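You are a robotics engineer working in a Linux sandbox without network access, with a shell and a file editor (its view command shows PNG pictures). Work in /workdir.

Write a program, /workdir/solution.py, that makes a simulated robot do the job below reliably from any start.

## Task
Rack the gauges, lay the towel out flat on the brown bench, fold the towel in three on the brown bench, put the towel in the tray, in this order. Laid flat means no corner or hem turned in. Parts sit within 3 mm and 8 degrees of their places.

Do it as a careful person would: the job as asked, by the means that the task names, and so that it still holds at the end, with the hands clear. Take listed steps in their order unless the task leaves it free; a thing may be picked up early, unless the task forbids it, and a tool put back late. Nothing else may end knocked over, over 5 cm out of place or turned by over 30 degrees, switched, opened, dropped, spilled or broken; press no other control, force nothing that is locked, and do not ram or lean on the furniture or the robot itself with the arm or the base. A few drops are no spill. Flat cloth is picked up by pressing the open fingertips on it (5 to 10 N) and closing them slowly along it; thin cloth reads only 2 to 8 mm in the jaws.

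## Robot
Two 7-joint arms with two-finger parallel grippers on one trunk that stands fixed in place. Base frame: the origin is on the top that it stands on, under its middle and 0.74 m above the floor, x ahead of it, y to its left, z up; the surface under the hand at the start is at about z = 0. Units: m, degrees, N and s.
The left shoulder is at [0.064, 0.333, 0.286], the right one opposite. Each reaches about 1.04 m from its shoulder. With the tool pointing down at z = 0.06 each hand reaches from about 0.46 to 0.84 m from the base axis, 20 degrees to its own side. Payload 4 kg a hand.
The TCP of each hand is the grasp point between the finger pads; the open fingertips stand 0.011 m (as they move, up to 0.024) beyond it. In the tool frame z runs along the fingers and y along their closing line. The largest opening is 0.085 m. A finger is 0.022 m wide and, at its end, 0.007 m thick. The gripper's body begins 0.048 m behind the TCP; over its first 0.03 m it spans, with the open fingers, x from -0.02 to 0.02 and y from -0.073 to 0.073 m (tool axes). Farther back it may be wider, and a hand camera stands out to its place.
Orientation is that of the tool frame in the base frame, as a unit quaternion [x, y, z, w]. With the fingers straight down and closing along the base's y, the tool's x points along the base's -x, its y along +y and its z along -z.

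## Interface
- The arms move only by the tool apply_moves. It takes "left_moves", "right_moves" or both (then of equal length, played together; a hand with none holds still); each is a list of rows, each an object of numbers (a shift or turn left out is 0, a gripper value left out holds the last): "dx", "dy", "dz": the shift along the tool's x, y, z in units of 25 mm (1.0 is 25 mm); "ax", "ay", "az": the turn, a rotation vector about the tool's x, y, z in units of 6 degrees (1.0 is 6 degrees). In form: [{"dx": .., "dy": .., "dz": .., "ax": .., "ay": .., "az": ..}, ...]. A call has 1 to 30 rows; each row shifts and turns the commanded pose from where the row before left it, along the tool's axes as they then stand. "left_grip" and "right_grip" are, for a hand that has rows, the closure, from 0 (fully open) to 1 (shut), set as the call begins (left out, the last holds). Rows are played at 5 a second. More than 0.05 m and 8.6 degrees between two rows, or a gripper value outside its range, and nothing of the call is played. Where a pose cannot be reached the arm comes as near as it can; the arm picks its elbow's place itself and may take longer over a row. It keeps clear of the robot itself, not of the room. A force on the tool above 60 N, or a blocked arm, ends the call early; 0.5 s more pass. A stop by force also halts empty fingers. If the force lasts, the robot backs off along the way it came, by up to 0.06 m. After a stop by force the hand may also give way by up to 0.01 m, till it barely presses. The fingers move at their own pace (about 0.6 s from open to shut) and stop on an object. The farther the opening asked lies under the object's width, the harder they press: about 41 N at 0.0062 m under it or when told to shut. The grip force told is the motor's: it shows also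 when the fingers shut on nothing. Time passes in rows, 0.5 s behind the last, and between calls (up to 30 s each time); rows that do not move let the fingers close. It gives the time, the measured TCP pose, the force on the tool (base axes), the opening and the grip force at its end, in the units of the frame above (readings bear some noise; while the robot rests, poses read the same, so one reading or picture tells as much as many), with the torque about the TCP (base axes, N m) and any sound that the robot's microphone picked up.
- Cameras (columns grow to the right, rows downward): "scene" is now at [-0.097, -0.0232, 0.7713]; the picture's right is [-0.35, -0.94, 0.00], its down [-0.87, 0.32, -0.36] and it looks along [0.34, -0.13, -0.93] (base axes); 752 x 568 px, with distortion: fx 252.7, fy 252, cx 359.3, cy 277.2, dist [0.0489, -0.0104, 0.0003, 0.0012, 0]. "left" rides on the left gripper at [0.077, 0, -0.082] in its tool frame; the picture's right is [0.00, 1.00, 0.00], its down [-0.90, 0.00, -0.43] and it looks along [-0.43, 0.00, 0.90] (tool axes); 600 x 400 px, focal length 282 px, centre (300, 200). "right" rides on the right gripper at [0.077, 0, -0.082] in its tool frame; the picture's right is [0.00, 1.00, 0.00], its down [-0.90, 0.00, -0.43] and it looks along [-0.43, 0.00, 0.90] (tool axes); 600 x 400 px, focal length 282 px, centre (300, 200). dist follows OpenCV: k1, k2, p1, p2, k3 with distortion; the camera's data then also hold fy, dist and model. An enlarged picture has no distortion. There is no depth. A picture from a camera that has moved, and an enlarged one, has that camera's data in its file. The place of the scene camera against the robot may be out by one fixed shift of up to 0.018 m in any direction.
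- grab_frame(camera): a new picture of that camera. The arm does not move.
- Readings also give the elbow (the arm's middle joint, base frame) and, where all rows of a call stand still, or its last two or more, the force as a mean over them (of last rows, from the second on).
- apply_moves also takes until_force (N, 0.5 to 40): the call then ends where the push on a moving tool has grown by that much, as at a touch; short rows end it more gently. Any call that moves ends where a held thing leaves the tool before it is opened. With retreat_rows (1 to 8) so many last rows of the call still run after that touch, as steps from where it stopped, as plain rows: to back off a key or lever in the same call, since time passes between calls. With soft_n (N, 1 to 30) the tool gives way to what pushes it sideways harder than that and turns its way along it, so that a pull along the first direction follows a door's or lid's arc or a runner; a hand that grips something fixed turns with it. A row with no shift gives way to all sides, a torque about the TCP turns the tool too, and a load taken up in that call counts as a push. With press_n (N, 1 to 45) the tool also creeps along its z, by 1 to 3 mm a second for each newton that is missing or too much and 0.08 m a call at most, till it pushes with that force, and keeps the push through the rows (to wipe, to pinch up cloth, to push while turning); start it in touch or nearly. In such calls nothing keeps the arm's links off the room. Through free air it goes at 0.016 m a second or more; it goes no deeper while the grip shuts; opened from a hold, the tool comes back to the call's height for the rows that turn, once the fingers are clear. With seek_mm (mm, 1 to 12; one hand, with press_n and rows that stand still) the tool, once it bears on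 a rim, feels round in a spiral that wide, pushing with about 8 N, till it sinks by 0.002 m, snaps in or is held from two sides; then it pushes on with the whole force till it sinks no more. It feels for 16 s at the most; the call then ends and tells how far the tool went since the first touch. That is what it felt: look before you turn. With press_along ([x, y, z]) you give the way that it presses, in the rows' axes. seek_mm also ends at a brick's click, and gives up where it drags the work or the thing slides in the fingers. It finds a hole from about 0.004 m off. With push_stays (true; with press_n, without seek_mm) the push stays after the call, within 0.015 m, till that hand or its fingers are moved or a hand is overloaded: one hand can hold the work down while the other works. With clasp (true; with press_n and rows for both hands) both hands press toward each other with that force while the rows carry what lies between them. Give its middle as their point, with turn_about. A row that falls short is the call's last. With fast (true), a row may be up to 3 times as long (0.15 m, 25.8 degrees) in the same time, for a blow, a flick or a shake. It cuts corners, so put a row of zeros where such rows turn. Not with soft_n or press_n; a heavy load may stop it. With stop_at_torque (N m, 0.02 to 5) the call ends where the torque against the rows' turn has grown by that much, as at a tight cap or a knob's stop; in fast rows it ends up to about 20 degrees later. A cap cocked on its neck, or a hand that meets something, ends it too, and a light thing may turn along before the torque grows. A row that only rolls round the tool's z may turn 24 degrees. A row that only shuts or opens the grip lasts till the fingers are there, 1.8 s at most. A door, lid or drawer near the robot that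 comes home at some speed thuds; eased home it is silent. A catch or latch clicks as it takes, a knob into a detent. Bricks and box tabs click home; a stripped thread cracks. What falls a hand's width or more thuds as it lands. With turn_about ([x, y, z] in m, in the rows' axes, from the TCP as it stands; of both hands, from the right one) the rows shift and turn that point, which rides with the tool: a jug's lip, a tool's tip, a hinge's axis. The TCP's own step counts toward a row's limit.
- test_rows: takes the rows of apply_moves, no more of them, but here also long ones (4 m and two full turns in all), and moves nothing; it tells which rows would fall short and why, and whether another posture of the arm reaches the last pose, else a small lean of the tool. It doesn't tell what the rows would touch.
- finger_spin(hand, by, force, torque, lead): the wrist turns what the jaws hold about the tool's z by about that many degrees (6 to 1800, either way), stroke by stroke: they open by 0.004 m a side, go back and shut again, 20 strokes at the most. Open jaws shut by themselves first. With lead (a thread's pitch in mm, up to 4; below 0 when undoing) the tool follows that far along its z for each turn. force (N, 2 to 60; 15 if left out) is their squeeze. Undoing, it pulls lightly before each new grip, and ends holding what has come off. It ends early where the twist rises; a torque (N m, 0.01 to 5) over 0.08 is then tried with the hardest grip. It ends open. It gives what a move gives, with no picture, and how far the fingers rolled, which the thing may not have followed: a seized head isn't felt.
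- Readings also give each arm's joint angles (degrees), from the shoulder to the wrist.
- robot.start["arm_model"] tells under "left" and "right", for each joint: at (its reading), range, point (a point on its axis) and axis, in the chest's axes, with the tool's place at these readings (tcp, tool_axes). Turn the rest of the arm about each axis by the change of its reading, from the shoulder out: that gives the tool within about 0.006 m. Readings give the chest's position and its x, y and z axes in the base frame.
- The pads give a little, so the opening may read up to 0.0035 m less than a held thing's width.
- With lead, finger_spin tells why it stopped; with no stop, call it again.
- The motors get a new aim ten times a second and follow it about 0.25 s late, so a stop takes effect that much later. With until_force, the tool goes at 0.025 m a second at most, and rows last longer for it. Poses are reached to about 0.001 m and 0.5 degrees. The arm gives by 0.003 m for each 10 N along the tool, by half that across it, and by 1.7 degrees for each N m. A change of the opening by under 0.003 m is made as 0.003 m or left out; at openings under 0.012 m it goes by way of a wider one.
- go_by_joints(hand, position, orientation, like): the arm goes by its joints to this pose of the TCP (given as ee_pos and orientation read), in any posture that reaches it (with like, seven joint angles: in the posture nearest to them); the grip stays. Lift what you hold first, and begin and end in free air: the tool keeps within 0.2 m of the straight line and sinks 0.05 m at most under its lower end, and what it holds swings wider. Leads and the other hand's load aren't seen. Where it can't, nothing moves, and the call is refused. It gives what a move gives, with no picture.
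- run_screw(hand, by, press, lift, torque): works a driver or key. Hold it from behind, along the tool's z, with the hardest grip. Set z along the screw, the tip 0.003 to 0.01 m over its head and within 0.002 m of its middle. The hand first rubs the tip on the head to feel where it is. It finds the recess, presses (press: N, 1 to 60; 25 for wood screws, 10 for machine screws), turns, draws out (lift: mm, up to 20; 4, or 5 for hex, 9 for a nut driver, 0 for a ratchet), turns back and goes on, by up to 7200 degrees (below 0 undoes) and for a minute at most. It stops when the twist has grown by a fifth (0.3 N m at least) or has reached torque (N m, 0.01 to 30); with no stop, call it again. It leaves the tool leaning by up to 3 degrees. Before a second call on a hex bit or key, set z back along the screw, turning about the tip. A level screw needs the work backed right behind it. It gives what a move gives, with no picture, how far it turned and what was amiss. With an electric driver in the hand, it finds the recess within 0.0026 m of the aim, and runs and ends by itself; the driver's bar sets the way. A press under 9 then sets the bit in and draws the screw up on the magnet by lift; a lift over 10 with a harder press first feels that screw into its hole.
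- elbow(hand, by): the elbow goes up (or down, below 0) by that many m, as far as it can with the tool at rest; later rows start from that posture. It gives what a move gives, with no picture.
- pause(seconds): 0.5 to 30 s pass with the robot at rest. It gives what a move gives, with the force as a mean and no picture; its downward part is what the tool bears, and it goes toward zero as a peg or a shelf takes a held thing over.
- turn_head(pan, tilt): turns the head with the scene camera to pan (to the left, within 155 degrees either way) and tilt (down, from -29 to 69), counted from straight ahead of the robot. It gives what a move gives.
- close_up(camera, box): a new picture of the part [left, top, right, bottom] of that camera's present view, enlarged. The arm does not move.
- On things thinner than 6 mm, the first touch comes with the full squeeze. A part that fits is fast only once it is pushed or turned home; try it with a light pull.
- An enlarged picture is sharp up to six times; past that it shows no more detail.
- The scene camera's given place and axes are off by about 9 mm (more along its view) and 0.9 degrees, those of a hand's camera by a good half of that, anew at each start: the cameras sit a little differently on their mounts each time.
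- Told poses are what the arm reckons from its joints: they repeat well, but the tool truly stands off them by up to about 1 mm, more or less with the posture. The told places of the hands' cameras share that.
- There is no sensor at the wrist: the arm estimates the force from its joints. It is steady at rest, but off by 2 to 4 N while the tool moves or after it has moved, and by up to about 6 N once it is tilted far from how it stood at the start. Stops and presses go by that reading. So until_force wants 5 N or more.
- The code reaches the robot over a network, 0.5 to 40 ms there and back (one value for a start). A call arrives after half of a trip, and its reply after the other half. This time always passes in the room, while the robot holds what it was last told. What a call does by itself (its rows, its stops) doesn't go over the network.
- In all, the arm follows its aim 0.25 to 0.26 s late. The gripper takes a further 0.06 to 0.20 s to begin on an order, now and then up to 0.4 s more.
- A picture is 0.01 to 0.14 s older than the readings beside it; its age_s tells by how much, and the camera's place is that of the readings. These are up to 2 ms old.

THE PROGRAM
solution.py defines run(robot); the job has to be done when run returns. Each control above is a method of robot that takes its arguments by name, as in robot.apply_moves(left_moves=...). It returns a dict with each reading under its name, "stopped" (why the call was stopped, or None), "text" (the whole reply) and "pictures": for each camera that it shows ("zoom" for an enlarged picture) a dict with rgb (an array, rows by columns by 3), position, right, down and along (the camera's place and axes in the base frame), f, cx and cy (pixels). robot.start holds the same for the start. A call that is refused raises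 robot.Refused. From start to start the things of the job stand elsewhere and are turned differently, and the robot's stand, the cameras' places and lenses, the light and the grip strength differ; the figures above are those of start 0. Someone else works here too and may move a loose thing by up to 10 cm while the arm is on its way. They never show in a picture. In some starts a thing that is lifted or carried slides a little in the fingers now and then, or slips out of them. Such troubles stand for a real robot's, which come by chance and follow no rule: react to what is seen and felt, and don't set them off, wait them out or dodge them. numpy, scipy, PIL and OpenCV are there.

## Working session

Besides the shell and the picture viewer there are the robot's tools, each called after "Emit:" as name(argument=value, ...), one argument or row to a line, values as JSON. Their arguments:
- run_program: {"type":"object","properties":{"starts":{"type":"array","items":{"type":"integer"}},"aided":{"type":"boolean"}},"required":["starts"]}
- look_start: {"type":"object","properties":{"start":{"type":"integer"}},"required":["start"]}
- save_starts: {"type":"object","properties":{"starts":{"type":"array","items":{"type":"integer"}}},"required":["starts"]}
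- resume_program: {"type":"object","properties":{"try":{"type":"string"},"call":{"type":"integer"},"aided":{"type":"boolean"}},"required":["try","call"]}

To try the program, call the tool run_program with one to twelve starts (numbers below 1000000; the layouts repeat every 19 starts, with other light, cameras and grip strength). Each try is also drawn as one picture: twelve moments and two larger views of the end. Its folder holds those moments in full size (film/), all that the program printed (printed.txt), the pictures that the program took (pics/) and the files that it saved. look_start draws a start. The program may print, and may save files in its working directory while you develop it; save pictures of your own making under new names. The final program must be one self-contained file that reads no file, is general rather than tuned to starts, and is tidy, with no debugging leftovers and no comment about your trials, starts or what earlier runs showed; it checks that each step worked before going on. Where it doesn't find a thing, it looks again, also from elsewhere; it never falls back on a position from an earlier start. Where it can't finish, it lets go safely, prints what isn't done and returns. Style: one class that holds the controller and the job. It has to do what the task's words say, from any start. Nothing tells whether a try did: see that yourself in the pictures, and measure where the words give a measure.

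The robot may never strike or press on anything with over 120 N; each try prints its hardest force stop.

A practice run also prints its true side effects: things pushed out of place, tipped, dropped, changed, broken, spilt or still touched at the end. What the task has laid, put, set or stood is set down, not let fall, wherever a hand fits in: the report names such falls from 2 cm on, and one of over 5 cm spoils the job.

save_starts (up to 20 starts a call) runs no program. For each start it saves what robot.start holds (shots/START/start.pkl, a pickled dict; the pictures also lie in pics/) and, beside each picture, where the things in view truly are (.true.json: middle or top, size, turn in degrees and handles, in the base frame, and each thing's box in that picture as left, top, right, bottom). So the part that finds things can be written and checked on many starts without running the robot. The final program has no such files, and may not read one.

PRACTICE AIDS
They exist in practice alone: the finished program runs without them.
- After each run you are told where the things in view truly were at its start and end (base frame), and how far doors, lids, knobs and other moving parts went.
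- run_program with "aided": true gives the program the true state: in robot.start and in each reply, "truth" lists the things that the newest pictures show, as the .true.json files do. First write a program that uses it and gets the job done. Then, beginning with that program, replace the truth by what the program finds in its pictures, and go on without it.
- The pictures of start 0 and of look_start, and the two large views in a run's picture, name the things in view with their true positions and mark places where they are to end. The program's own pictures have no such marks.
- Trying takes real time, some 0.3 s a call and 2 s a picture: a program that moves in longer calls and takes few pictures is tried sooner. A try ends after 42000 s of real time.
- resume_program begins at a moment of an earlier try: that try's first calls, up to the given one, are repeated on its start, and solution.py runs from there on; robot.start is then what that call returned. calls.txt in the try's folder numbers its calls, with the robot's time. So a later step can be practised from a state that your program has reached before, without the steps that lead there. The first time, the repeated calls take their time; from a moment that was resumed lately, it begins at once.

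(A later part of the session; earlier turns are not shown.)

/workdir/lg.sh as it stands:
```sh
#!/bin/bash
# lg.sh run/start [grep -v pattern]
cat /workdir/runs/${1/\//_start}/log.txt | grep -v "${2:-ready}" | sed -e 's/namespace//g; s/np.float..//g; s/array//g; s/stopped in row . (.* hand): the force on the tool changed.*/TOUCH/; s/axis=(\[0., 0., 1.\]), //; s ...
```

View /workdir/v/sheet.png

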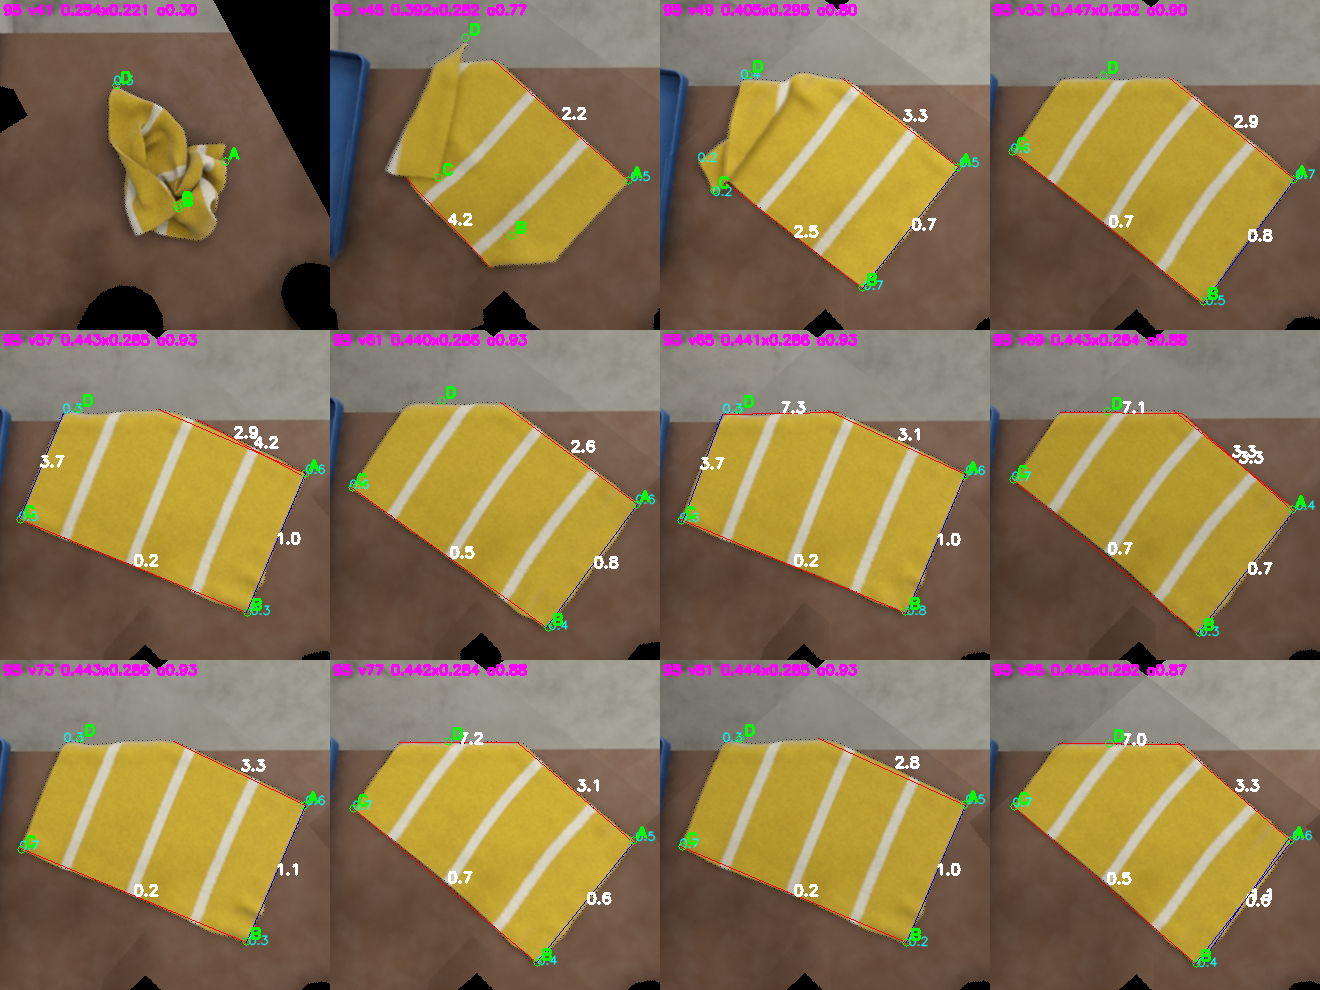

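```bash
cd /workdir; W=220 ./lg.sh 014/95 "grep -v -e sight -e touch -e pinched" | sed -n '/tray options/,$p' | head -90
```

```text
[202s c123 v38] tray options 43 [((5.5), ([0.380, 0.354])), ((5.5), ([0.420, 0.354])), ((5.6), ([0.340, 0.354]))]
[202s c123 v38] slide left [[0.06 0.12]
 [0.12 0.24]] 0.4 [0.258 0.224 0.041]
[237s c128 v39] tray [ 0.002 -0.001 0.001] 0.35 0.73
[241s c131 v39] rim 0.002 [-0.2 0.6 0.9]
[245s c132 v39] slid 0.002 [ 0.2 0.2 -1. ]
[252s c137 v40] tray at (centre=([0.380, 0.354]), angle=(6.139), size=([0.35, 0.22]), score=(0.751))
[275s c139 v41] towel [ 0.284 -0.072] 174 [0.254 0.221] 0.302 1
[275s c139 v41] TRUE 0.29 0.062 [[0.289, -0.18, 0.003], [0.206, -0.097, 0.003], [0.212, -0.095, 0.057], [0.422, 0.012, 0.004]]
[275s c139 v41] choice 5.3 0.28 False [([0.399 , 0.004]), ([ 0.188, -0.033])]
[275s c139 v41] laying 0.28 (['right', 'left'], ([ 0.41 , -0.042]), 67, 0.08, [np.int64(1), np.int64(-1)]) 2.8
[275s c139 v41] choice 5.3 0.28 False [([0.397, 0.007]), ([ 0.301 , -0.161])]
[275s c139 v41] laying 0.28 (['right', 'left'], ([ 0.41 , -0.042]), 67, 0.08, [np.int64(1), np.int64(-1)]) 5.0
[275s c139 v41] chosen 5.3 0.28 False [('right', 90), ('left', 270)]
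[293s c144 v42] sight right [-0.005 -0.001] 0.001 152
[293s c145 v43] sight left [-0.002 -0.001] 0.001 144
[298s c148 v43] touch [(([0.000, 0.000, 0.002]), ([-1.9, 1.8, 1.7])), (([0.000, 0.000, 0.004]), ([-0.7, -0.7, 2.1]))]
[301s c150 v43] pinched [(0.002, 35.8), (0.009, 29.2)]
[307s c152 v43] taut [([-4.1, 1.8, -0.3]), ([ 5. , -2.2, -2.3])] TOUCH
[308s c153 v43] span 0.272
[308s c153 v43] laying 0.273 (['right', 'left'], ([ 0.374, -0.042]), 67, 0.08, [np.int64(1), np.int64(-1)]) 6.8
[310s c154 v43] laid [(0.002, ([-3.3, 2.4, 0.1])), (0.008, ([ 3.4, 0.7, -0.8]))] [([ 0.363, -0.363, 0.492 ]), ([ 0.155, -0.260, 0.499])]
[315s c155 v43] laid [(0.002, ([-4.7, 3.5, 2.9])), (0.008, ([ 2.2, -5.4, 7.2]))] [([0.550, 0.076, 0.029 ]), ([0.342 , 0.164, 0.031 ])]
[333s c166 v45] towel [0.350 0.003] 48 [0.392 0.282] 0.773 2
[333s c166 v45] TRUE 0.78 0.024 [[0.321, -0.232, 0.003], [0.224, -0.027, 0.003], [0.327, 0.102, 0.011], [0.572, 0.053, -0.042]]
[333s c166 v45] choice 2.3 0.44 True [([ 0.319, -0.207]), ([0.509, 0.001])]
[333s c166 v45] laying 0.44 (['right', 'left'], ([ 0.374, -0.054]), -38, 0.08, [1, -1]) 1.5
[333s c166 v45] chosen 2.3 0.44 True [('right', 270), ('left', 90)]
[346s c171 v46] sight right [-0.001 0.001] 0.000 150
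[346s c172 v47] sight left [0.004 0.005] 0.002 133
[352s c175 v47] touch [(([-0.000, -0.000, -0.000]), ([-1.5, 1.4, 2.9])), (([ 0.000, -0.000, -0.001 ]), ([-0.6, -0.4, 0.8]))]
[359s c177 v47] pinched [(0.006, 4.7), (0.004, 35.4)]
[363s c178 v47] laid [(0.006, ([1.5, 0.7, 1.1])), (0.004, ([ 1.1, -0.6, -1. ]))] [([ 0.117, -0.023, 0.334 ]), ([0.292, 0.187, 0.336])]
[366s c179 v47] laid [(0.006, ([1.2, 2. , 1.6])), (0.004, ([ 3. , -0.8, 2. ]))] [([ 0.368, -0.220, 0.031 ]), ([ 0.537, -0.003, 0.029 ])]
[384s c190 v49] towel [ 0.380 -0.016] 57 [0.405 0.295] 0.799 2
[384s c190 v49] TRUE 0.81 0.029 [[0.375, -0.252, 0.003], [0.164, -0.085, 0.007], [0.334, 0.175, 0.015], [0.537, 0.116, -0.066]]
[384s c190 v49] choice 0.8 0.28 True [([ 0.187, -0.082 ]), ([ 0.372, -0.227])]
[384s c190 v49] laying 0.28 (['left', 'right'], ([ 0.374, -0.054]), -128, 0.08, [1, -1]) 3.6
[384s c190 v49] chosen 0.8 0.28 True [('left', 270), ('right', 90)]
[393s c195 v50] sight left [0.001 0.002 ] 0.000 151
[393s c196 v51] sight right [-0.001 0.003] 0.000 149
[399s c199 v51] touch [(([-0.000, -0.000, -0.001 ]), ([ 0.8, -0.1, 1.1])), (([-0.000, 0.000, -0.000]), ([-0.2, 0.5, 1.8]))]
[406s c201 v51] pinched [(0.007, 5.9), (0.003, 35.6)]
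[411s c202 v51] laid [(0.007, ([ 2.5, -3.4, -2. ])), (0.003, ([-2.4, 2.3, 1. ]))] [([0.462, 0.258, 0.494 ]), ([0.633, 0.108, 0.501])]
[416s c203 v51] laid [(0.008, ([ 2.7, 2.2, 10.1])), (0.003, ([0.5, 1.6, 4.9]))] [([ 0.173, -0.123, 0.029 ]), ([ 0.360, -0.269, 0.031 ])]
[435s c214 v53] towel [ 0.380 -0.052] 51 [0.447 0.281] 0.898 2
[435s c214 v53] TRUE 0.92 0.01 [[0.354, -0.298, 0.003], [0.139, -0.14, 0.006], [0.403, 0.196, 0.003], [0.537, 0.036, -0.097]]
[435s c214 v53] choice 1.1 0.44 True [([0.405 , 0.170]), ([ 0.161, -0.139])]
[435s c214 v53] laying 0.44 (['left', 'right'], ([ 0.374, -0.042]), 157, 0.08, [1, -1]) 2.4
[435s c214 v53] chosen 1.1 0.44 True [('left', 90), ('right', 270)]
[446s c219 v54] sight left [-0.000 -0.002] 0.000 149
[446s c220 v55] sight right [0.000 0.000] 0.000 150
[452s c223 v55] touch [(([ 0.001, -0.000, -0.000]), ([-0.4, -0.4, 0.2])), (([-0.000, -0. , -0.001]), ([-0.1, 0.8, 5.1]))]
[460s c225 v55] pinched [(0.004, 35.9), (0.004, 35.8)]
[464s c226 v55] laid [(0.003, ([ 0. , -0.5, -1.7])), (0.003, ([ 0.6, 3.3, -1.9]))] [([0.640, 0.056, 0.339]), ([ 0.489, -0.298, 0.341])]
[467s c227 v55] laid [(0.003, ([ 3. , -0.4, 4.9])), (0.003, ([0.9, 2.1, 4.8]))] [([0.360, 0.176, 0.029 ]), ([ 0.209, -0.178 , 0.031 ])]
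[487s c238 v57] towel [ 0.389 -0.046] 67 [0.443 0.285] 0.932 2
[487s c238 v57] TRUE 0.94 0.011 [[0.425, -0.295, 0.003], [0.181, -0.194, 0.003], [0.345, 0.205, 0.003], [0.539, 0.104, -0.068]]
[487s c238 v57] choice 1.1 0.28 True [([ 0.204, -0.187]), ([ 0.415, -0.271])]
[487s c238 v57] laying 0.28 (['left', 'right'], ([ 0.374, -0.054]), -128, 0.08, [1, -1]) 2.5
[487s c238 v57] chosen 1.1 0.28 True [('left', 270), ('right', 90)]
[497s c243 v58] sight left [0.000 0.004] 0.000 142
[497s c244 v59] sight right [-0.001 0.002] 0.000 148
[502s c247 v59] touch [(([-0.000, -0. , -0.000]), ([1.6, 0.1, 1.5])), (([ 0.000, -0.000, -0. ]), ([-0.4, 1.4, 2.1]))]
[506s c249 v59] pinched [(0.005, 35.8), (0.003, 35.3)]
[512s c250 v59] laid [(0.004, ([-0.5, -1. , -1.3])), (0.003, ([-0.2, 0.8, 0.5]))] [([0.466 , 0.248, 0.496]), ([0.634, 0.106, 0.501])]
[516s c251 v59] laid [(0.004, ([0.5, 1.9, 3.5])), (0.003, ([0.7, 2.7, 4.8]))] [([ 0.175, -0.124, 0.029 ]), ([ 0.358 , -0.267, 0.031 ])]
[536s c262 v61] towel [ 0.374 -0.042] 53 [0.439 0.286] 0.926 2
[536s c262 v61] TRUE 0.94 0.011 [[0.356, -0.293, 0.003], [0.14, -0.138, 0.003], [0.385, 0.207, 0.003], [0.538, 0.049, -0.084]]
[536s c262 v61] choice 0.9 0.44 True [([0.389 , 0.183]), ([ 0.162, -0.131])]
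[536s c262 v61] laying 0.44 (['left', 'right'], ([ 0.374, -0.042]), 157, 0.08, [1, -1]) 2.3
[536s c262 v61] chosen 0.9 0.44 True [('left', 90), ('right', 270)]
[548s c267 v62] sight left [ 0.000 -0.002] 0.000 150
[548s c268 v63] sight right [ 0.001 -0. ] 0.000 148
[553s c271 v63] touch [(([ 0.000, -0.000, -0.000]), ([-0.6, -1.9, 0.7])), (([-0.000, -0.000, -0.001 ]), ([0.8, 0.8, 3. ]))]
[556s c273 v63] pinched [(0.004, 35.8), (0.004, 35.9)]
[561s c274 v63] laid [(0.003, ([ 1.4, -0.4, -0.5])), (0.003, ([1.3, 2. , 0.6]))] [([0.639, 0.053, 0.339]), ([ 0.491, -0.295, 0.341])]
[564s c275 v63] laid [(0.003, ([ 2.6, -0.8, 3.7])), (0.003, ([ 3.8, -0.4, 7.5]))] [([0.359 , 0.173, 0.029 ]), ([ 0.211 , -0.175, 0.031 ])]
[584s c286 v65] towel [ 0.391 -0.049] 68 [0.440 0.285] 0.928 2
[584s c286 v65] TRUE 0.94 0.012 [[0.424, -0.297, 0.003], [0.184, -0.193, 0.006], [0.345, 0.201, 0.003], [0.539, 0.1, -0.069]]
[584s c286 v65] choice 1.4 0.28 True [([ 0.207, -0.186]), ([ 0.416 , -0.273])]
[584s c286 v65] laying 0.28 (['left', 'right'], ([ 0.374, -0.054]), -128, 0.08, [1, -1]) 2.5
[584s c286 v65] chosen 1.4 0.28 True [('left', 270), ('right', 90)]
[593s c291 v66] sight left [0.001 0.004] 0.000 147
[593s c292 v67] sight right [-0.001 0.002] 0.000 151
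[598s c295 v67] touch [(([ 0.000, -0.000, 0.000]), ([ 0.1, -0.6, 1.3])), (([-0. , -0.000, 0.000]), ([-0.9, 0.5, 3.2]))]
[606s c297 v67] pinched [(0.006, 5.5), (0.003, 35.8)]
[612s c298 v67] laid [(0.006, ([-1. , -1.7, 1.3])), (0.003, ([-0.4, 2.2, 1.3]))] [([0.466, 0.247, 0.496]), ([0.633, 0.107, 0.501])]
[616s c299 v67] laid [(0.006, ([0.8, 2.7, 4.8])), (0.003, ([2.2, 1.5, 3.7]))] [([ 0.176, -0.125, 0.029 ]), ([ 0.357, -0.266, 0.031 ])]
[636s c310 v69] towel [ 0.386 -0.049] 50 [0.443 0.284 ] 0.882 2
```

```bash
cd /workdir; for r in runs/014_*; do echo $r $(grep -m1 -i "bench" $r/log.txt | cut -c1-200); done; head -20 runs/014_start95/log.txt | cut -c1-260; cat src/40_find.py
```

```text
runs/014_start100
runs/014_start101
runs/014_start102
runs/014_start104
runs/014_start105
runs/014_start110
runs/014_start111
runs/014_start112
runs/014_start95
runs/014_start96
runs/014_start98
runs/014_start99
[40s w120 c16 v9] floor [ 0.9199 -0.392 ] 656 False
[60s w193 c26 v13] plan black namespace(place=array([ 0.2355, -0.4238,  0.006 ]), standing=True, final=True)
[60s w193 c26 v13] take black right [  1.2129  39.5    112.5471 -25.9234  46.5497 -30.2529] -24.0
[72s w218 c32 v15] seen namespace(base=array([ 0.3965, -0.4215,  0.    ]), axis=array([0., 0., 1.]), score=np.float64(0.6065930526921386))
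[76s w232 c35 v15] gripped 0.0141 [-0.0001  0.0002  0.0007] [1.8 2.4 0. ] 36.5
[80s w244 c38 v16] held [ 0.0002 -0.0009 -0.002 ] [[-0.0006 -0.0013]] 0.005 0.58 1
[80s w244 c38 v16] hole [-0.0019  0.0009] 0.57
[83s w256 c40 v16] down [ 0.0007 -0.0002  0.    ] [ 1.   0.9 -2.1] stopped in row 1 (right hand): the force on the tool changed by as much as was asked; the commanded pose now lies on the row's line, as far along as the tool got
[86s w265 c43 v17] seated? black [-0.0002  0.0007] 0.56
[86s w265 c43 v17] plan orange namespace(place=array([ 0.2335, -0.4739,  0.006 ]), standing=True, final=True)
[86s w265 c43 v17] take orange right [-40.9808  34.4642 128.1026  86.9056  17.7571  47.35  ] -24.0
[94s w292 c48 v19] seen namespace(base=array([ 0.4347, -0.5331,  0.    ]), axis=array([0., 0., 1.]), score=np.float64(0.6466328783658213))
[98s w305 c51 v19] gripped 0.0141 [-0.0005  0.0002  0.0002] [ 0.6 -1.   1.2] 36.0
[104s w329 c54 v20] held [-0.0012  0.0005 -0.0014] [[-0.0017 -0.0014]] 0.025 0.67 1
[104s w329 c54 v20] hole [0.0018 0.0008] 0.32
[107s w341 c56 v20] down [-0.0003 -0.0007  0.0002] [ 0.5  0.2 -0.4] stopped in row 1 (right hand): the force on the tool changed by as much as was asked; the commanded pose now lies on the row's line, as far along as the tool got
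[110s w348 c59 v21] seated? orange [-0.0007  0.0007] 0.53
[110s w348 c59 v21] plan white namespace(place=array([ 0.2352, -0.5202,  0.006 ]), standing=True, final=True)
[110s w348 c59 v21] take white right [ -2.4492  29.0751 134.0075  24.147   25.3971  34.928 ] -12.0
[114s w362 c63 v23] seen namespace(base=array([ 0.3228, -0.2864,  0.    ]), axis=array([0., 0., 1.]), score=np.float64(0.5761172881323204))

    # ------------------------------------------------------------------ finding things

    def mosaic(self, views, colour, z, grid=MAP):
        """The share of the views that show this colour at each cell of a level plane."""
        total = sum(self.top_view(view, np.dstack([self.colour(view, colour), np.float32(view.free)]), z, grid)
                    for view in views)
        return total[..., 0] / (total[..., 1] + 0.05)

    @staticmethod
    def patches(mask, least=1):
        """The connected parts of a mask with so many cells at least, the largest first."""
        _, labels, stats, _ = cv2.connectedComponentsWithStats(np.uint8(mask))
        areas = stats[1:, cv2.CC_STAT_AREA]
        return [labels == index + 1 for index in np.argsort(-areas)[:8] if areas[index] >= least]

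    @staticmethod
    def morph(mask, operation, radius):
        disc = cv2.getStructuringElement(cv2.MORPH_ELLIPSE, (2 * radius + 1,) * 2)
        return cv2.morphologyEx(np.uint8(mask), operation, disc) > 0

    def ring(self, centre, radius, first=0.0, last=1.0, count=24):
        """Strokes along a level circle, from one share of a turn to another."""
        points = centre + self.at(radius * self.unit(2 * np.pi * np.linspace(first, last, count + 1)), 0.0)
        return np.stack([points[:-1], points[1:]], -2)

    def rectangle(self, size, z, inset=0.0, count=16):
        """Strokes along the sides of a level rectangle around the origin, short of its corners by inset."""
        x, y = size / 2
        sides = [[[side * x, inset - y, z], [side * x, y - inset, z]] for side in (-1, 1)]
        sides += [[[inset - x, side * y, z], [x - inset, side * y, z]] for side in (-1, 1)]
        return np.concatenate([self.strokes(side, count) for side in sides])

    def laid(self, strokes, trials):
        """Strokes of a thing that lies level, for trial values of its x, y and angle."""
        points = strokes.reshape(-1, 3) @ np.swapaxes(self.turn(2, trials[:, 2]), -1, -2) + self.at(trials, 0.0)[:, None]
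        return points.reshape(-1, *strokes.shape)

    def find_bench(self, view):
        """The bench's outline from a picture that shows it as a whole."""
        brown = self.morph(self.mosaic([view], "brown", 0.0) > 0.5, cv2.MORPH_OPEN, 12)
        parts = [part for part in self.patches(brown, 1500) if np.linalg.norm(self.cells(part), axis=1).min() < 0.55]
        return self.fit_bench([view], self.box_around(self.cells(np.any(parts, 0))), 0.02) if parts else None

    def fit_bench(self, views, box, spread):
        """Move each edge of the bench's outline to where the views show the brown top ending."""
        sides = self.rectangle(np.array([2.0, 2.0]), 0.0, count=40)

        def outline(trials):
            low, high = (-box.size / 2 + trials[:, :2])[:, None, None], (box.size / 2 + trials[:, 2:4])[:, None, None]
            local = self.at(low + (high - low) * (sides[..., :2] + 1) / 2, 0.0)
            return local @ np.swapaxes(self.turn(2, box.angle + trials[:, 4:]), -1, -2) + self.at(box.centre, 0.0)

        views = [Record(**{**vars(view), "log": 0.3 * np.dstack([self.colour(view, "brown"), view.log]), "blurred": {}})
                 for view in views]
        fit, _ = self.fit_outline(views, outline, np.zeros(5), [spread] * 4 + [0.015], 0.015)
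        return self.box_around(outline(fit[None]).reshape(-1, 3)[:, :2])

    def find_level(self, views, colour, size, z, strokes):
        """The box of a coloured thing of known size and outline, which may be turned end for end."""
        share = self.mosaic(views, colour, z)
        mask = self.morph(self.morph(share > 0.4, cv2.MORPH_OPEN, 1), cv2.MORPH_CLOSE, 4)
        fits = []
        for part in self.patches(mask & self.on_bench(), 0.2 * size.prod() / MAP.cell ** 2)[:3]:
            box = self.box_around(self.cells(part))
            near = self.best_views(views, self.at(self.cells(part)[::50], z))
            spread = [0.004 + np.abs(box.size - size).max() / 3] * 2 + [0.04]
            for angle in (box.angle, box.angle + np.pi):
                fits.append(self.fit_outline(near, lambda trials: self.laid(strokes, trials), [*box.centre, angle],
                                             spread, 0.005))
        if fits:
            fit, score = max(fits, key=lambda fit: fit[1])
            return Record(centre=fit[:2], angle=fit[2], size=size, score=score)

    def on_bench(self, grid=MAP):
        corners = (self.corners(self.bench) - grid.origin)[:, ::-1] / grid.cell
        return cv2.fillConvexPoly(np.zeros(grid.shape, np.uint8), np.int32(corners), 1) > 0

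    def bench_places(self, spacing):
        """Points all over the bench, so many cells apart."""
        return self.cells(self.on_bench() & (np.indices(MAP.shape) % spacing == 0).all(0))

    def free_space(self, points, for_tray=False):
        """How far points lie from the bench's edge and from the rack, the tray and the robot's feet.

        The tray itself may jut out a little over an edge without a wall."""
        gaps = [self.outside(box, points) for box in (self.rack, None if for_tray else self.tray) if box]
        gaps += [0.06 * for_tray - self.outside(self.bench, points), 0.01 - self.outside(self.room, points)]
        return np.min(gaps + [np.linalg.norm(points[..., :2] - foot[:2], axis=-1) - foot[3] for foot in self.feet()], 0)

    def rack_outline(self):
        holes = [self.ring([HOLES[name], HOLE_LINE, RACK_HEIGHT], size / 2 + HOLE_RIM) for name, size in GAUGES.items()]
        return np.concatenate([self.rectangle(RACK_SIZE, RACK_HEIGHT), *holes])

    def tray_outline(self):
        return self.rectangle(TRAY_SIZE, TRAY_HEIGHT, 0.015, 24)

    def sample(self, view, image, points):
        pixels = np.float32(self.pixels(view, points))
        return cv2.remap(image, np.atleast_3d(pixels).reshape(len(pixels), -1, 2), None, cv2.INTER_LINEAR).reshape(pixels.shape[:-1])

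    def best_views(self, views, points, count=3):
        """Up to count of the views that show the most of these points."""
        shares = np.array([self.sample(view, view.free, points).mean() for view in views])
        return [views[index] for index in np.argsort(-shares)[:count] if shares[index] >= 0.5 * shares.max()]

    @staticmethod
    def ends(gauge):
        return gauge.base + np.array([[0], [GAUGE_HEIGHT]]) * gauge.axis

    def gauge_outline(self, name, base, axis, view, held=False):
        """Strokes along the edges that a view shows of gauges with their plugs' ends at base."""
        across = np.cross(axis, view.position - base)
        across /= np.linalg.norm(across, axis=-1, keepdims=True)
        frame = np.stack(np.broadcast_arrays(across, np.cross(across, axis), axis), -2)
        radius, hidden = GAUGES[name] / 2, 0.02 if held else -0.12
        local = [self.ring(GAUGE_HEIGHT * UP, HANDLE_RADIUS - 0.0009, 0, 0.5, 8),
                 self.ring((GAUGE_HEIGHT - 0.0008) * UP, HANDLE_RADIUS, 0.5, 1, 12),
                 self.ring(PLUG_HEIGHT * UP, radius - 0.0003, hidden, 0.5 - hidden, 20),
                 self.ring(0.0005 * UP, radius - 0.0003, 0, 0.5, 10)]
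        sides = [(radius, 0.001, PLUG_HEIGHT, 3)] + [(HANDLE_RADIUS, PLUG_HEIGHT + 0.003, GAUGE_HEIGHT, 8)] * (not held)
        local += [self.strokes([[side * x, 0, low], [side * x, 0, high]], count)
                  for x, low, high, count in sides for side in (-1, 1)]
        local = np.concatenate(local)
        return (base[:, None] + local.reshape(-1, 3) @ frame).reshape(-1, *local.shape)

    def colour_match(self, views, name, base, axis):
        """How well the views show the colours of this gauge's handle and of its steel plug, for trial poses."""
        handle = base[:, None] + np.linspace(0.032, GAUGE_HEIGHT, 6)[:, None] * axis[..., None, :]
        match, steel, seen = np.zeros((3, len(base)))
        for view in views:
            across = np.cross(axis, view.position - base)
            across *= (0.35 * GAUGES[name] / np.linalg.norm(across, axis=-1, keepdims=True))
            plug = ((base + (0.01 + 0.01 * axis[..., 2:]) * axis)[:, None]
                    + np.array([[-1], [1]]) * (across * np.maximum(axis[..., 2:], 0.3))[:, None])
            match += self.sample(view, self.colour(view, name), handle).mean(1)
            steel += self.sample(view, self.colour(view, "steel"), plug).mean(1)
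            seen += self.sample(view, view.free, handle).mean(1)
        doubt = 0.0 if name in ("red", "green") else 0.4
        return np.minimum(1, 1.8 * match / (seen + 0.2)) * (1 - doubt + doubt * np.minimum(1, 2.5 * steel / (seen + 0.2)))

    def gauge_score(self, views, name, base, axis, reach):
        """The colours' match in all views, times the edges' strength in the view that shows them best."""
        edges = [self.edge_score(view, self.gauge_outline(name, base, axis, view), reach) for view in views]
        return np.max(edges, 0) * self.colour_match(views, name, base, axis)

    def fit_gauge(self, views, name, guess, spread):
        """Refine a gauge's pose: the place of one that stands; also the height and the axis of one that doesn't."""
        def posed(trials):
            if guess.axis[2] == 1:
                return self.at(trials, guess.base[2]), UP
            axis = self.at(np.cos(trials[:, 4:]) * self.unit(trials[:, 3]), np.sin(trials[:, 4]))
            return trials[:, :3] - 0.035 * axis, axis

        def score(trials, reach):
            base, axis = posed(trials)
            match = self.gauge_score(views, name, base, axis, reach)
            if guess.axis[2] == 1 or self.outside(self.rack, self.ends(guess)).min() < 0.005 or self.in_heap(guess):
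                return match
            handle_end = base[:, 2] + GAUGE_HEIGHT * axis[:, 2]
            return match - 15 * (np.abs(base[:, 2] + PLUG_HEIGHT * axis[:, 2] - GAUGES[name] / 2)
                                 + np.maximum(0, HANDLE_RADIUS - handle_end) + np.maximum(0, handle_end - base[:, 2]))

        start, spreads = guess.base[:2], [spread] * 2
        if guess.axis[2] < 1:
            start = [*(guess.base + 0.035 * guess.axis), self.bearing(guess.axis), np.arcsin(guess.axis[2])]
            spreads = [spread] * 3 + [0.12, 0.12]
        views = self.best_views(views, guess.base + np.array([[0.01], [0.035], [GAUGE_HEIGHT]]) * guess.axis, 4)
        fit, quality = self.search(score, start, spreads, 0.6 * spread, 40 * len(spreads))
        base, axis = posed(fit[None])
        return Record(base=base[0], axis=axis.reshape(3), score=quality)

    def missed(self, name, places):
        """How often this gauge has been tried for in vain at these places."""
        tried = np.array([place for other, place in self.misses if other == name]).reshape(-1, 2)
        return (np.linalg.norm(places[..., None, :2] - tried, axis=-1) < 0.025).sum(-1)

    def likely_cells(self, views, name, heights, grid, count):
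        """The places where the views agree best on a small patch of a gauge's colour at these heights."""
        share = np.mean([self.mosaic(views, name, z, grid) for z in heights], 0)
        votes = (cv2.GaussianBlur(share, (0, 0), 1.2) - cv2.GaussianBlur(share, (0, 0), 7)) * self.on_bench(grid)
        places = self.cells(votes > 0.03, grid)[np.argsort(-votes[votes > 0.03])]
        for other in self.racked() - {name}:
            places = places[np.linalg.norm(places - self.hole(other)[:2], axis=1) > 0.02]
        places = places[(np.linalg.norm(places, axis=1) > 0.09) & (self.missed(name, places) < 3)]
        if self.tray and name == "blue":
            places = places[np.abs(self.outside(self.tray, places)) > 0.012]
        return places[:count]

    def best_guesses(self, views, name, base, axis):
        """Fits from the two best of many trial poses that lie apart."""
        scores = self.gauge_score(views, name, base, axis, 0.002) if len(base) else np.zeros(0)
        for _ in range(2):
            if scores.max(initial=0) > 0.05:
                best = scores.argmax()
                yield self.fit_gauge(views, name, Record(base=base[best], axis=axis[best]), 0.003)
                scores[np.linalg.norm(base - base[best], axis=1) < 0.02] = 0

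    def find_gauge(self, views, name, grid=MAP):
        """A gauge that stands or lies, as a record with the end of its plug (base) and its axis, or None."""
        places = self.likely_cells(views, name, (0.042, 0.057), grid, 3000)
        in_hole = np.linalg.norm(places - self.hole(name)[:2], axis=1) < 0.01
        base = self.at(places, np.where(in_hole, HOLE_FLOOR, RACK_HEIGHT * (self.outside(self.rack, places) < 0)))
        found = list(self.best_guesses(views, name, base, np.broadcast_to(UP, base.shape)))
        if max([0] + [gauge.score for gauge in found]) < 0.35:
            radius = GAUGES[name] / 2
            for level, pitch in product((0.0, RACK_HEIGHT - 0.005), (0.0, np.arctan2(HANDLE_RADIUS - radius, 0.04))):
                height = level + radius * np.cos(pitch) + 0.022 * np.sin(pitch)
                middle = self.at(self.likely_cells(views, name, (height,), grid, 400)[::2], height)
                axis = np.tile(self.at(np.cos(pitch) * self.unit(HEADINGS[::2]), np.sin(pitch)), (len(middle), 1))
                base = np.repeat(middle, len(HEADINGS[::2]), 0) - 0.042 * axis
                found += self.best_guesses(views, name, base, axis)
        best = max(found, key=lambda gauge: gauge.score + 0.1 * gauge.axis[2], default=None)
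        return best if best and best.score > 0.14 else None

    def sees_floor(self, views, edge, outward):
        """Whether two views agree on how the floor's pattern changes along an edge of the bench, beyond it."""
        grid, masks, patterns = self.grid_around(edge + 0.6 * outward, 1.2, 0.008), [], []
        floor = self.at(self.cells(np.ones(grid.shape), grid), FLOOR).reshape(*grid.shape, 3)
        for view in views:
            passing = floor + (view.position - floor) * FLOOR / (FLOOR - view.position[2])
            beyond = ((passing[..., :2] - edge) @ outward > 0.02) & (self.top_view(view, view.free, FLOOR, grid) > 0)
            grey = self.top_view(view, view.log.mean(-1), FLOOR, grid)
            slopes = np.gradient(cv2.GaussianBlur(grey, (0, 0), 2) - cv2.GaussianBlur(grey, (0, 0), 6))
            masks.append(self.morph(beyond, cv2.MORPH_ERODE, 8))
            patterns.append(np.tanh(300 * (slopes[0] * outward[1] - slopes[1] * outward[0])))
        both = masks[0] & masks[1]
        likeness = both.sum() > 3000 and max(np.corrcoef(patterns[0][both], np.roll(patterns[1], shift, (0, 1))[both])[0, 1]
                                             for shift in product(range(-6, 7), repeat=2))
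        self.note("floor", outward, both.sum(), likeness)
        return likeness > 0.42

    def set_bench(self, bench):
        """Take this outline for the bench. A wall may stand at each edge, unless there is known to be free air beyond it."""
        self.bench, axes = bench, self.turn(2, bench.angle)[:2, :2]
        reach = np.tile(bench.size / 2, (2, 1))
        for side, axis in product((0, 1), (0, 1)):
            outward = (2 * side - 1) * axes[:, axis]
            middle = bench.centre + reach[side, axis] * outward
            reach[side, axis] += max(0.2 if ((np.array(self.free_air) - middle) @ outward).max() > 0.06 else -0.01,
                                     ((self.feet()[:, :2] - middle) @ outward).max() + 0.08)
        self.room = Record(centre=bench.centre + axes @ (reach[1] - reach[0]) / 2, angle=bench.angle, size=reach.sum(0))
        for hand in HANDS:
            swings = np.sign(self.shoulder[hand][1]) * np.array([35, 24, 12]) * DEG
            self.rest_swing[hand] = next((swing for swing in swings
                                          if self.overhang(hand, *self.rest_pose(hand, swing)) < -0.05), 0.0)

    def look_round(self, hand, swing, height):
        """A picture of the bench from above, with the arm swung to this angle or as far as there is room."""
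        for share in (1, 0.7, 0.45):
            goal = self.viewpoint(hand, self.shoulder[hand][:2] + 0.32 * self.unit(share * swing * DEG), height)
            fits = swing == 0 or self.overhang(hand, *goal) < -0.02
            if fits and self.clearance(hand, *goal, OPENING) > 0.01 and self.travel({hand: goal}, OPENING):
                return [self.picture(hand)]
        return []

    def get_ready(self):
        """Bring the hands round, check their cameras and find the bench."""
        for hand in HANDS * 2:
            if hand not in self.mount and self.jump(hand, self.rest_pose(hand)):
                self.calibrate(hand)
        self.require(len(self.mount) == 2, "a hand can't be brought over the bench")
        views, bench = [], None
        for heading, tilt in ((0, 0), (100, 0), (0, 35)):
            for hand in HANDS:
                self.jump(hand, (self.aim[hand][0], self.attitude(np.sign(self.shoulder[hand][1]) * heading * DEG, tilt * DEG)))
                views.append(self.picture(hand))
        for pan in (0, -40, 40):
            if not bench:
                self.call("turn_head", pan=pan, tilt=69)
                bench = self.find_bench(self.picture("scene"))
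        self.require(bench, "the bench isn't in sight")
        bench = self.fit_bench(views, bench, 0.025)
        outward = self.unit(self.wrap(4 * bench.angle) / 4)
        edge = outward * (self.corners(bench) @ outward).max()
        if self.sees_floor(views[-2:], edge, outward):
            self.free_air.append(edge + 0.2 * outward)
        self.set_bench(bench)

    def survey(self):
        """Find the rack, the tray and the loose gauges, looking from more places while something is missing."""
        views = []
        for swings, height in (((50, -50, 0), 0.42), ((75, 25, -25, -75), 0.36)):
            for hand in HANDS:
                self.rest([OTHER[hand]])
                views += [view for swing in swings for view in self.look_round(hand, swing, height)]
            self.require(views, "the arms can't get to where they see the bench")
            self.set_bench(self.fit_bench(views, self.bench, 0.02))
            self.rack = self.rack or self.find_level(views, "wood", RACK_SIZE, RACK_HEIGHT, self.rack_outline())
            self.tray = self.find_level(views, "blue", TRAY_SIZE, TRAY_HEIGHT, self.tray_outline()) or self.tray
            yellow = self.morph(self.mosaic(views, "yellow", 0.035) > 0.5, cv2.MORPH_OPEN, 2)
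            self.heap = self.cells(yellow & (np.indices(MAP.shape) % 5 == 0).all(0))
            if not self.rack:
                continue
            found = {name: self.find_gauge(views, name) for name in GAUGES if name not in self.racked()}
            self.gauges = {name: gauge for name, gauge in {**self.gauges, **found}.items() if gauge}
            if self.tray and all(gauge and gauge.score > 0.3 for gauge in found.values()):
                break
        self.require(self.rack, "the rack isn't in sight")
```

```bash
cd /workdir; cat src/10_geometry.py src/20_motion.py
```

```text
    # ------------------------------------------------------------------ geometry

    @staticmethod
    def unit(angle):
        return np.stack([np.cos(angle), np.sin(angle)], -1)

    @staticmethod
    def bearing(vector):
        return np.arctan2(vector[..., 1], vector[..., 0])

    @staticmethod
    def wrap(angle):
        return (angle + np.pi) % (2 * np.pi) - np.pi

    @staticmethod
    def at(xy, z):
        xy = np.asarray(xy, float)[..., :2]
        shape = np.broadcast_shapes(xy.shape[:-1], np.shape(z))
        return np.concatenate([np.broadcast_to(xy, shape + (2,)), np.broadcast_to(z, shape)[..., None]], -1)

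    @staticmethod
    def turn(axis, angle):
        """Rotation matrices about the x (0), y (1) or z (2) axis."""
        i, j = (axis + 1) % 3, (axis + 2) % 3
        matrix = np.zeros(np.shape(angle) + (3, 3))
        matrix[..., axis, axis] = 1
        matrix[..., i, i] = matrix[..., j, j] = np.cos(angle)
        matrix[..., j, i] = np.sin(angle)
        matrix[..., i, j] = -np.sin(angle)
        return matrix

    def attitude(self, heading, tilt=0.0):
        """Fingers down with the camera toward heading, then swung toward heading about the closing line."""
        return self.turn(2, heading) @ self.turn(1, -np.asarray(tilt)) @ np.diag([1.0, -1.0, -1.0])

    def corners(self, box):
        """The corners, anticlockwise, of a box given by its centre, angle and size."""
        signs = np.array([[1, -1], [1, 1], [-1, 1], [-1, -1]])
        return box.centre + (signs * box.size / 2) @ self.turn(2, box.angle)[:2, :2].T

    def outside(self, box, points):
        """How far points lie outside a box, seen from above; negative inside it."""
        local = np.abs((points[..., :2] - box.centre) @ self.turn(2, box.angle)[:2, :2]) - box.size / 2
        return np.linalg.norm(np.maximum(local, 0), axis=-1) + np.minimum(local.max(-1), 0)

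    @staticmethod
    def box_around(points):
        centre, size, angle = cv2.minAreaRect(np.float32(points))
        if size[0] < size[1]:
            size, angle = size[::-1], angle + 90
        return Record(centre=np.array(centre), size=np.array(size), angle=angle * DEG)

    # ------------------------------------------------------------------ model of the arms

    def posture(self, hand, position, rotation):
        """The elbow-up joint angles (swing, shoulder, elbow, forearm roll, wrist, tool roll) for poses."""
        wrist = position - self.hand_length * rotation[..., 2] - self.shoulder[hand]
        a, b = self.upper_arm, self.forearm
        elbow = np.arccos(np.clip(((wrist ** 2).sum(-1) - a * a - b * b) / (2 * a * b), -1, 1))
        lift = (np.arctan2(np.hypot(wrist[..., 0], wrist[..., 1]), wrist[..., 2])
                - np.arctan2(b * np.sin(elbow), a + b * np.cos(elbow)))
        swing = self.bearing(wrist)
        frame = self.turn(2, swing) @ self.turn(1, lift + elbow)
        rest = np.swapaxes(frame, -1, -2) @ rotation * [-1, -1, 1]
        roll = self.bearing(rest[..., 2])
        bend = np.arccos(np.clip(rest[..., 2, 2], -1, 1))
        spin = np.arctan2(rest[..., 2, 1], -rest[..., 2, 0])
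        return np.stack([swing, lift, elbow, roll, bend, spin], -1)

    def placed(self, hand, joints):
        """The pose and the elbow's place for such joint angles."""
        swing, lift, elbow, roll, bend, spin = np.moveaxis(joints, -1, 0)
        upper = self.turn(2, swing) @ self.turn(1, lift)
        fore = upper @ self.turn(1, elbow)
        rotation = fore @ self.turn(2, roll) @ self.turn(1, bend) @ self.turn(2, spin) * [-1, -1, 1]
        joint = self.shoulder[hand] + self.upper_arm * upper[..., 2]
        return joint + self.forearm * fore[..., 2] + self.hand_length * rotation[..., 2], rotation, joint

    def slack(self, hand, position, rotation):
        """The angle left to the nearest joint limit or singular posture; negative out of reach."""
        swing, lift, elbow, roll, bend, spin = np.moveaxis(self.posture(hand, position, rotation), -1, 0) / DEG
        return DEG * np.min([150 - np.abs(swing), lift, 115 - lift, elbow - 14, 142 - elbow, 100 - np.abs(roll),
                             bend - 10, 113 - bend, 168 - np.abs(spin)], 0)

    def balls(self, hand, position, rotation, opening=0.05):
        """Balls (x, y, z, radius) that cover the moving arm, and those that cover its hand."""
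        elbow = self.placed(hand, self.posture(hand, position, rotation))[2][..., None, :]
        wrist = (position - self.hand_length * rotation[..., 2])[..., None, :]
        share = np.linspace(0, 1, 7)[1:, None]
        arm = np.concatenate([self.shoulder[hand] + (elbow - self.shoulder[hand]) * share,
                              elbow + (wrist - elbow) * share], -2)
        half = opening / 2
        local = [[0, 0, z, 0.048] for z in (-0.25, -0.19, -0.135, -0.095)] + [[-0.04, 0, -0.09, 0.025]]
        for side in (-1, 1):
            local += [[0, side * (half + 0.002), 0.012, 0.011], [0, side * (half + 0.004), -0.006, 0.013],
                      [0, side * (half + 0.009), -0.028, 0.017], [0, side * (half / 2 + 0.03), -0.055, 0.022],
                      [0.082, side * 0.025, -0.095, 0.026]]
        local = np.array(local)
        centres = position[..., None, :] + local[:, :3] @ np.swapaxes(rotation, -1, -2)
        return (np.concatenate([arm, np.full(arm.shape[:-1] + (1,), 0.052)], -1),
                np.concatenate([centres, np.broadcast_to(local[:, 3:], centres.shape[:-1] + (1,))], -1))

    def fixed_balls(self):
        """Balls that cover the trunk, the head's mast and the columns under the shoulders."""
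        balls = [[0, 0, 0.02, 0.068], [0, 0, 0.07, 0.06], [0.05, 0, 0.11, 0.035]]
        balls += [[-0.09 * share, 0, 0.13 + 0.65 * share, 0.045] for share in np.linspace(0, 1, 12)]
        balls += [[*self.shoulder[hand][:2], z, 0.052] for hand in HANDS for z in (0.02, 0.07, 0.12, 0.17, 0.22)]
        return np.array(balls + [[*self.shoulder[hand], 0.065] for hand in HANDS])

    def feet(self):
        return self.fixed_balls()[self.fixed_balls()[:, 2] < 0.03]

    @staticmethod
    def gap(first, second):
        a, b = first[..., :3], second[..., :3]
        squares = (a * a).sum(-1)[..., :, None] + (b * b).sum(-1)[..., None, :] - 2 * a @ np.swapaxes(b, -1, -2)
        return (np.sqrt(np.abs(squares)) - first[..., :, None, 3] - second[..., None, :, 3]).min((-1, -2))

    def clearance(self, hand, position, rotation, opening=0.05, other=None):
        """The gap between an arm and the rest of the robot, with the other hand at other or where it is."""
        arm, tool = self.balls(hand, position, rotation, opening)
        rest = np.concatenate(self.balls(OTHER[hand], *(other or self.aim[OTHER[hand]])), -2)
        moving = np.concatenate([arm[..., 2:, :], tool], -2)
        return np.min([self.gap(moving, self.fixed_balls()), self.gap(moving, rest),
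                       self.gap(tool, arm[..., :4, :])], 0)

    def overhang(self, hand, position, rotation):
        """How far an arm stands out beyond the space that is known to be free of walls."""
        balls = np.concatenate(self.balls(hand, position, rotation), -2)
        return (self.outside(self.room, balls) + balls[..., 3]).max(-1)

    def strain(self, hand, position, rotation, opening, obstacles, other=None):
        """The cost of poses: it grows near joint limits, the robot, things and the bench's edge, and is over 50 in them."""
        tool = self.balls(hand, position, rotation, opening)[1]
        large = tool[..., tool.reshape(-1, *tool.shape[-2:])[0, :, 3] > 0.015, :]
        spots = tool[..., :3].reshape(-1, 3)
        apart = np.maximum(spots.min(0) - obstacles[:, :3], obstacles[:, :3] - spots.max(0)).max(1)
        obstacles = obstacles[apart <= max(0.08, apart.min())]
        margins = np.array([self.slack(hand, position, rotation) / (8 * DEG),
                            self.clearance(hand, position, rotation, opening, other) / 0.018 - 0.6,
                            self.gap(tool, obstacles) / 0.012, (large[..., 2] - large[..., 3]).min(-1) / 0.008])
        refused = sum((np.linalg.norm((position - place)[..., :2], axis=-1) < 0.04) & ((rotation * axes).sum((-1, -2)) > 2.75)
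                      for who, place, axes in self.refusals if who == hand)
        return ((np.maximum(0, 1 - margins) ** 2).sum(0) + 50 * (margins.min(0) < 0) + 3 * refused
                + 400 * np.maximum(0, self.overhang(hand, position, rotation)))

    # ------------------------------------------------------------------ moving

    def call(self, control, **arguments):
        reply = getattr(self.robot, control)(**arguments)
        self.state.update(reply)
        return reply

    def pose(self, hand):
        return np.array(self.state[hand + "_ee_pos"]), Rotation.from_quat(self.state[hand + "_orientation"]).as_matrix()

    def force(self, hand):
        return np.array(self.state[hand + "_contact_force"])

    def width(self, hand):
        return self.state[hand + "_width"]

    def rows(self, hand, path):
        rows, (position, rotation) = [], self.aim[hand]
        for next_position, next_rotation in path:
            shift = rotation.T @ (next_position - position) / 0.025
            turn = Rotation.from_matrix(rotation.T @ next_rotation).as_rotvec(degrees=True) / 6
            rows.append(dict(zip(("dx", "dy", "dz", "ax", "ay", "az"), map(float, (*shift, *turn)))))
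            position, rotation = next_position, next_rotation
        return rows

    def resample(self, paths, step, angle):
        """Equally long paths from the present aims through the same poses, in rows of at most step and angle."""
        paths = {hand: [self.aim[hand], *path] for hand, path in paths.items()}
        places = {hand: np.array([pose[0] for pose in path]) for hand, path in paths.items()}
        turns = {hand: Rotation.from_matrix([pose[1] for pose in path]) for hand, path in paths.items()}
        legs = {hand: (turns[hand][:-1].inv() * turns[hand][1:]).as_rotvec() for hand in paths}
        need = np.max([np.maximum(np.linalg.norm(np.diff(places[hand], axis=0), axis=1) / step,
                                  np.linalg.norm(legs[hand], axis=1) / angle) for hand in paths], 0)
        marks = np.r_[0, np.cumsum(need + 1e-6)]
        index = np.interp(np.linspace(0, marks[-1], int(np.ceil(marks[-1])) + 1)[1:], marks, np.arange(len(marks)))
        leg = np.minimum(index.astype(int), len(need) - 1)
        share = (index - leg)[:, None]
        return {hand: list(zip(places[hand][leg] * (1 - share) + places[hand][leg + 1] * share,
                               (turns[hand][leg] * Rotation.from_rotvec(legs[hand][leg] * share)).as_matrix()))
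                for hand in paths}

    def follow(self, paths, step=0.047, opening=None, **options):
        """Move hands through lists of poses together. Tells whether they got to the end."""
        pace = 2 if options.get("fast") else 1
        paths = self.resample(paths, step * pace, 8.3 * DEG * pace)
        for first in range(0, len(next(iter(paths.values()))), 30):
            part = {hand: path[first:first + 30] for hand, path in paths.items()}
            if not self.play(part, opening, **options):
                return False
        return True

    def play(self, paths, opening=None, **options):
        """One call of apply_moves, with one row for each pose; keeps track of the commanded poses."""
        for hand, path in paths.items():
            options[hand + "_moves"] = self.rows(hand, path)
            if opening is not None:
                options[hand + "_grip"] = float(np.clip(1 - opening / OPENING, 0, 1))
        reply = self.call("apply_moves", **options)
        done = not reply["stopped"] and "out of reach" not in reply["text"]
        for hand, path in paths.items():
            position, rotation = self.pose(hand)
            on_course = np.linalg.norm(position - path[-1][0]) < 0.012
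            yielding = "press_n" in options or "soft_n" in options
            self.aim[hand] = path[-1] if done and on_course and not yielding else (position, rotation)
        return done

    def hold(self, hands, rows=1, opening=None, **options):
        return self.play({hand: [self.aim[hand]] * rows for hand in hands}, opening, **options)

    def shift(self, hands, offset, **options):
        return self.follow({hand: [(self.aim[hand][0] + offset, self.aim[hand][1])] for hand in hands}, **options)

    def rest_pose(self, hand, swing=None):
        swing = self.rest_swing[hand] if swing is None else swing
        return self.at(self.shoulder[hand][:2] + 0.35 * self.unit(swing), 0.25), self.attitude(swing)

    def route(self, hand, start, end, other=None):
        """A way by the joints between two poses in free air: its stops, and how much nearer than wanted it gets to harm."""
        first, last = self.posture(hand, *start), self.posture(hand, *end)
        way, share = np.array([first, last]), np.linspace(0, 1, 12)[:, None]
        for stops, spread in ((0, 0.0), (1, 0.15), (1, 0.4), (1, 0.2), (2, 0.3), (2, 0.15), (2, 0.08)):
            way = np.array([np.interp(np.linspace(0, 1, stops + 2), np.linspace(0, 1, len(way)), angles) for angles in way.T]).T
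            trials = np.tile(way, (120 if stops else 1, 1, 1))
            trials[1:, 1:-1] += spread * self.random.standard_normal(trials[1:, 1:-1].shape)
            legs = np.diff(trials, axis=1)
            joints = trials[:, :-1, None] + legs[:, :, None] * (share if stops else np.linspace(0, 1, 24)[:, None])
            positions, rotations, _ = self.placed(hand, joints.reshape(len(trials), -1, 6))
            margins = np.array([0.6 * (self.clearance(hand, positions, rotations, other=other) - 0.02),
                                0.01 - self.overhang(hand, positions, rotations),
                                positions[..., 2] - min(start[0][2], end[0][2], 0.2) + 0.01,
                                0.1 * self.slack(hand, positions, rotations)])
            wanted = np.minimum(0, margins[..., [0, -1]].min(-1)) - 0.002
            lack = np.maximum(0, wanted - margins.min(-1)).max(0)
            best = (lack + 0.001 * np.linalg.norm(legs, axis=-1).sum(1)).argmin()
            way = trials[best]
            if lack[best] == 0:
                break
        return [self.placed(hand, via)[:2] for via in way[1:-1]] + [end], lack[best]

    def travel(self, goals, opening=None):
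        """Take hands through free air to their goals, one after the other. Tells whether they got there."""
        goals = dict(goals)
        while goals:
            routes = {hand: self.route(hand, self.aim[hand], goal) for hand, goal in goals.items()}
            hand = max(routes, key=lambda hand: min(0.03, self.clearance(hand, *goals[hand])) - routes[hand][1])
            if routes[hand][1] > 0.015 or not all(self.jump(hand, stop) for stop in routes[hand][0]):
                return False
            if opening is not None and abs(self.width(hand) - opening) > 0.004:
                self.hold([hand], opening=opening)
            del goals[hand]
        return True

    def rise(self, hands, height=TRAVEL_HEIGHT, **options):
        """Lift hands straight up to at least this height."""
        paths = {hand: [(self.at(self.aim[hand][0], height), self.aim[hand][1])]
                 for hand in hands if self.aim[hand][0][2] < height - 0.005}
        return not paths or self.follow(paths, **options)

    def rest(self, hands, opening=None):
        """Take hands out of the way."""
        self.rise(hands)
        return self.travel({hand: self.rest_pose(hand) for hand in hands}, opening)

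    def reach(self, goals, opening=None):
        """Take hands to their goals in free air, and a hand without one out of the way. Tells whether they got there."""
        self.rise(HANDS)
        goals = {**{hand: self.rest_pose(hand) for hand in HANDS}, **goals}
        return self.travel(goals, opening) or self.rest(HANDS) and self.travel(goals, opening)

    def jump(self, hand, goal):
        """Go by the joints to a pose in free air, into the elbow-up posture."""
        if np.linalg.norm(self.aim[hand][0] - goal[0]) + np.abs(self.aim[hand][1] - goal[1]).max() < 1e-4:
            return True
        swing, lift, elbow, roll, bend, spin = self.posture(hand, *goal) / DEG
        side = 1 if hand == "left" else -1
        like = [float(angle) for angle in (-side * swing, lift, 0, elbow, side * roll, bend, side * spin)]
        try:
            self.call("go_by_joints", hand=hand, position=goal[0].tolist(), like=like,
                      orientation=Rotation.from_matrix(goal[1]).as_quat().tolist())
        except self.robot.Refused:
            self.refusals.append((hand, *goal))
            return False
        arrived = np.linalg.norm(self.pose(hand)[0] - goal[0]) < 0.005
        self.aim[hand] = goal if arrived else self.pose(hand)
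        return arrived
```

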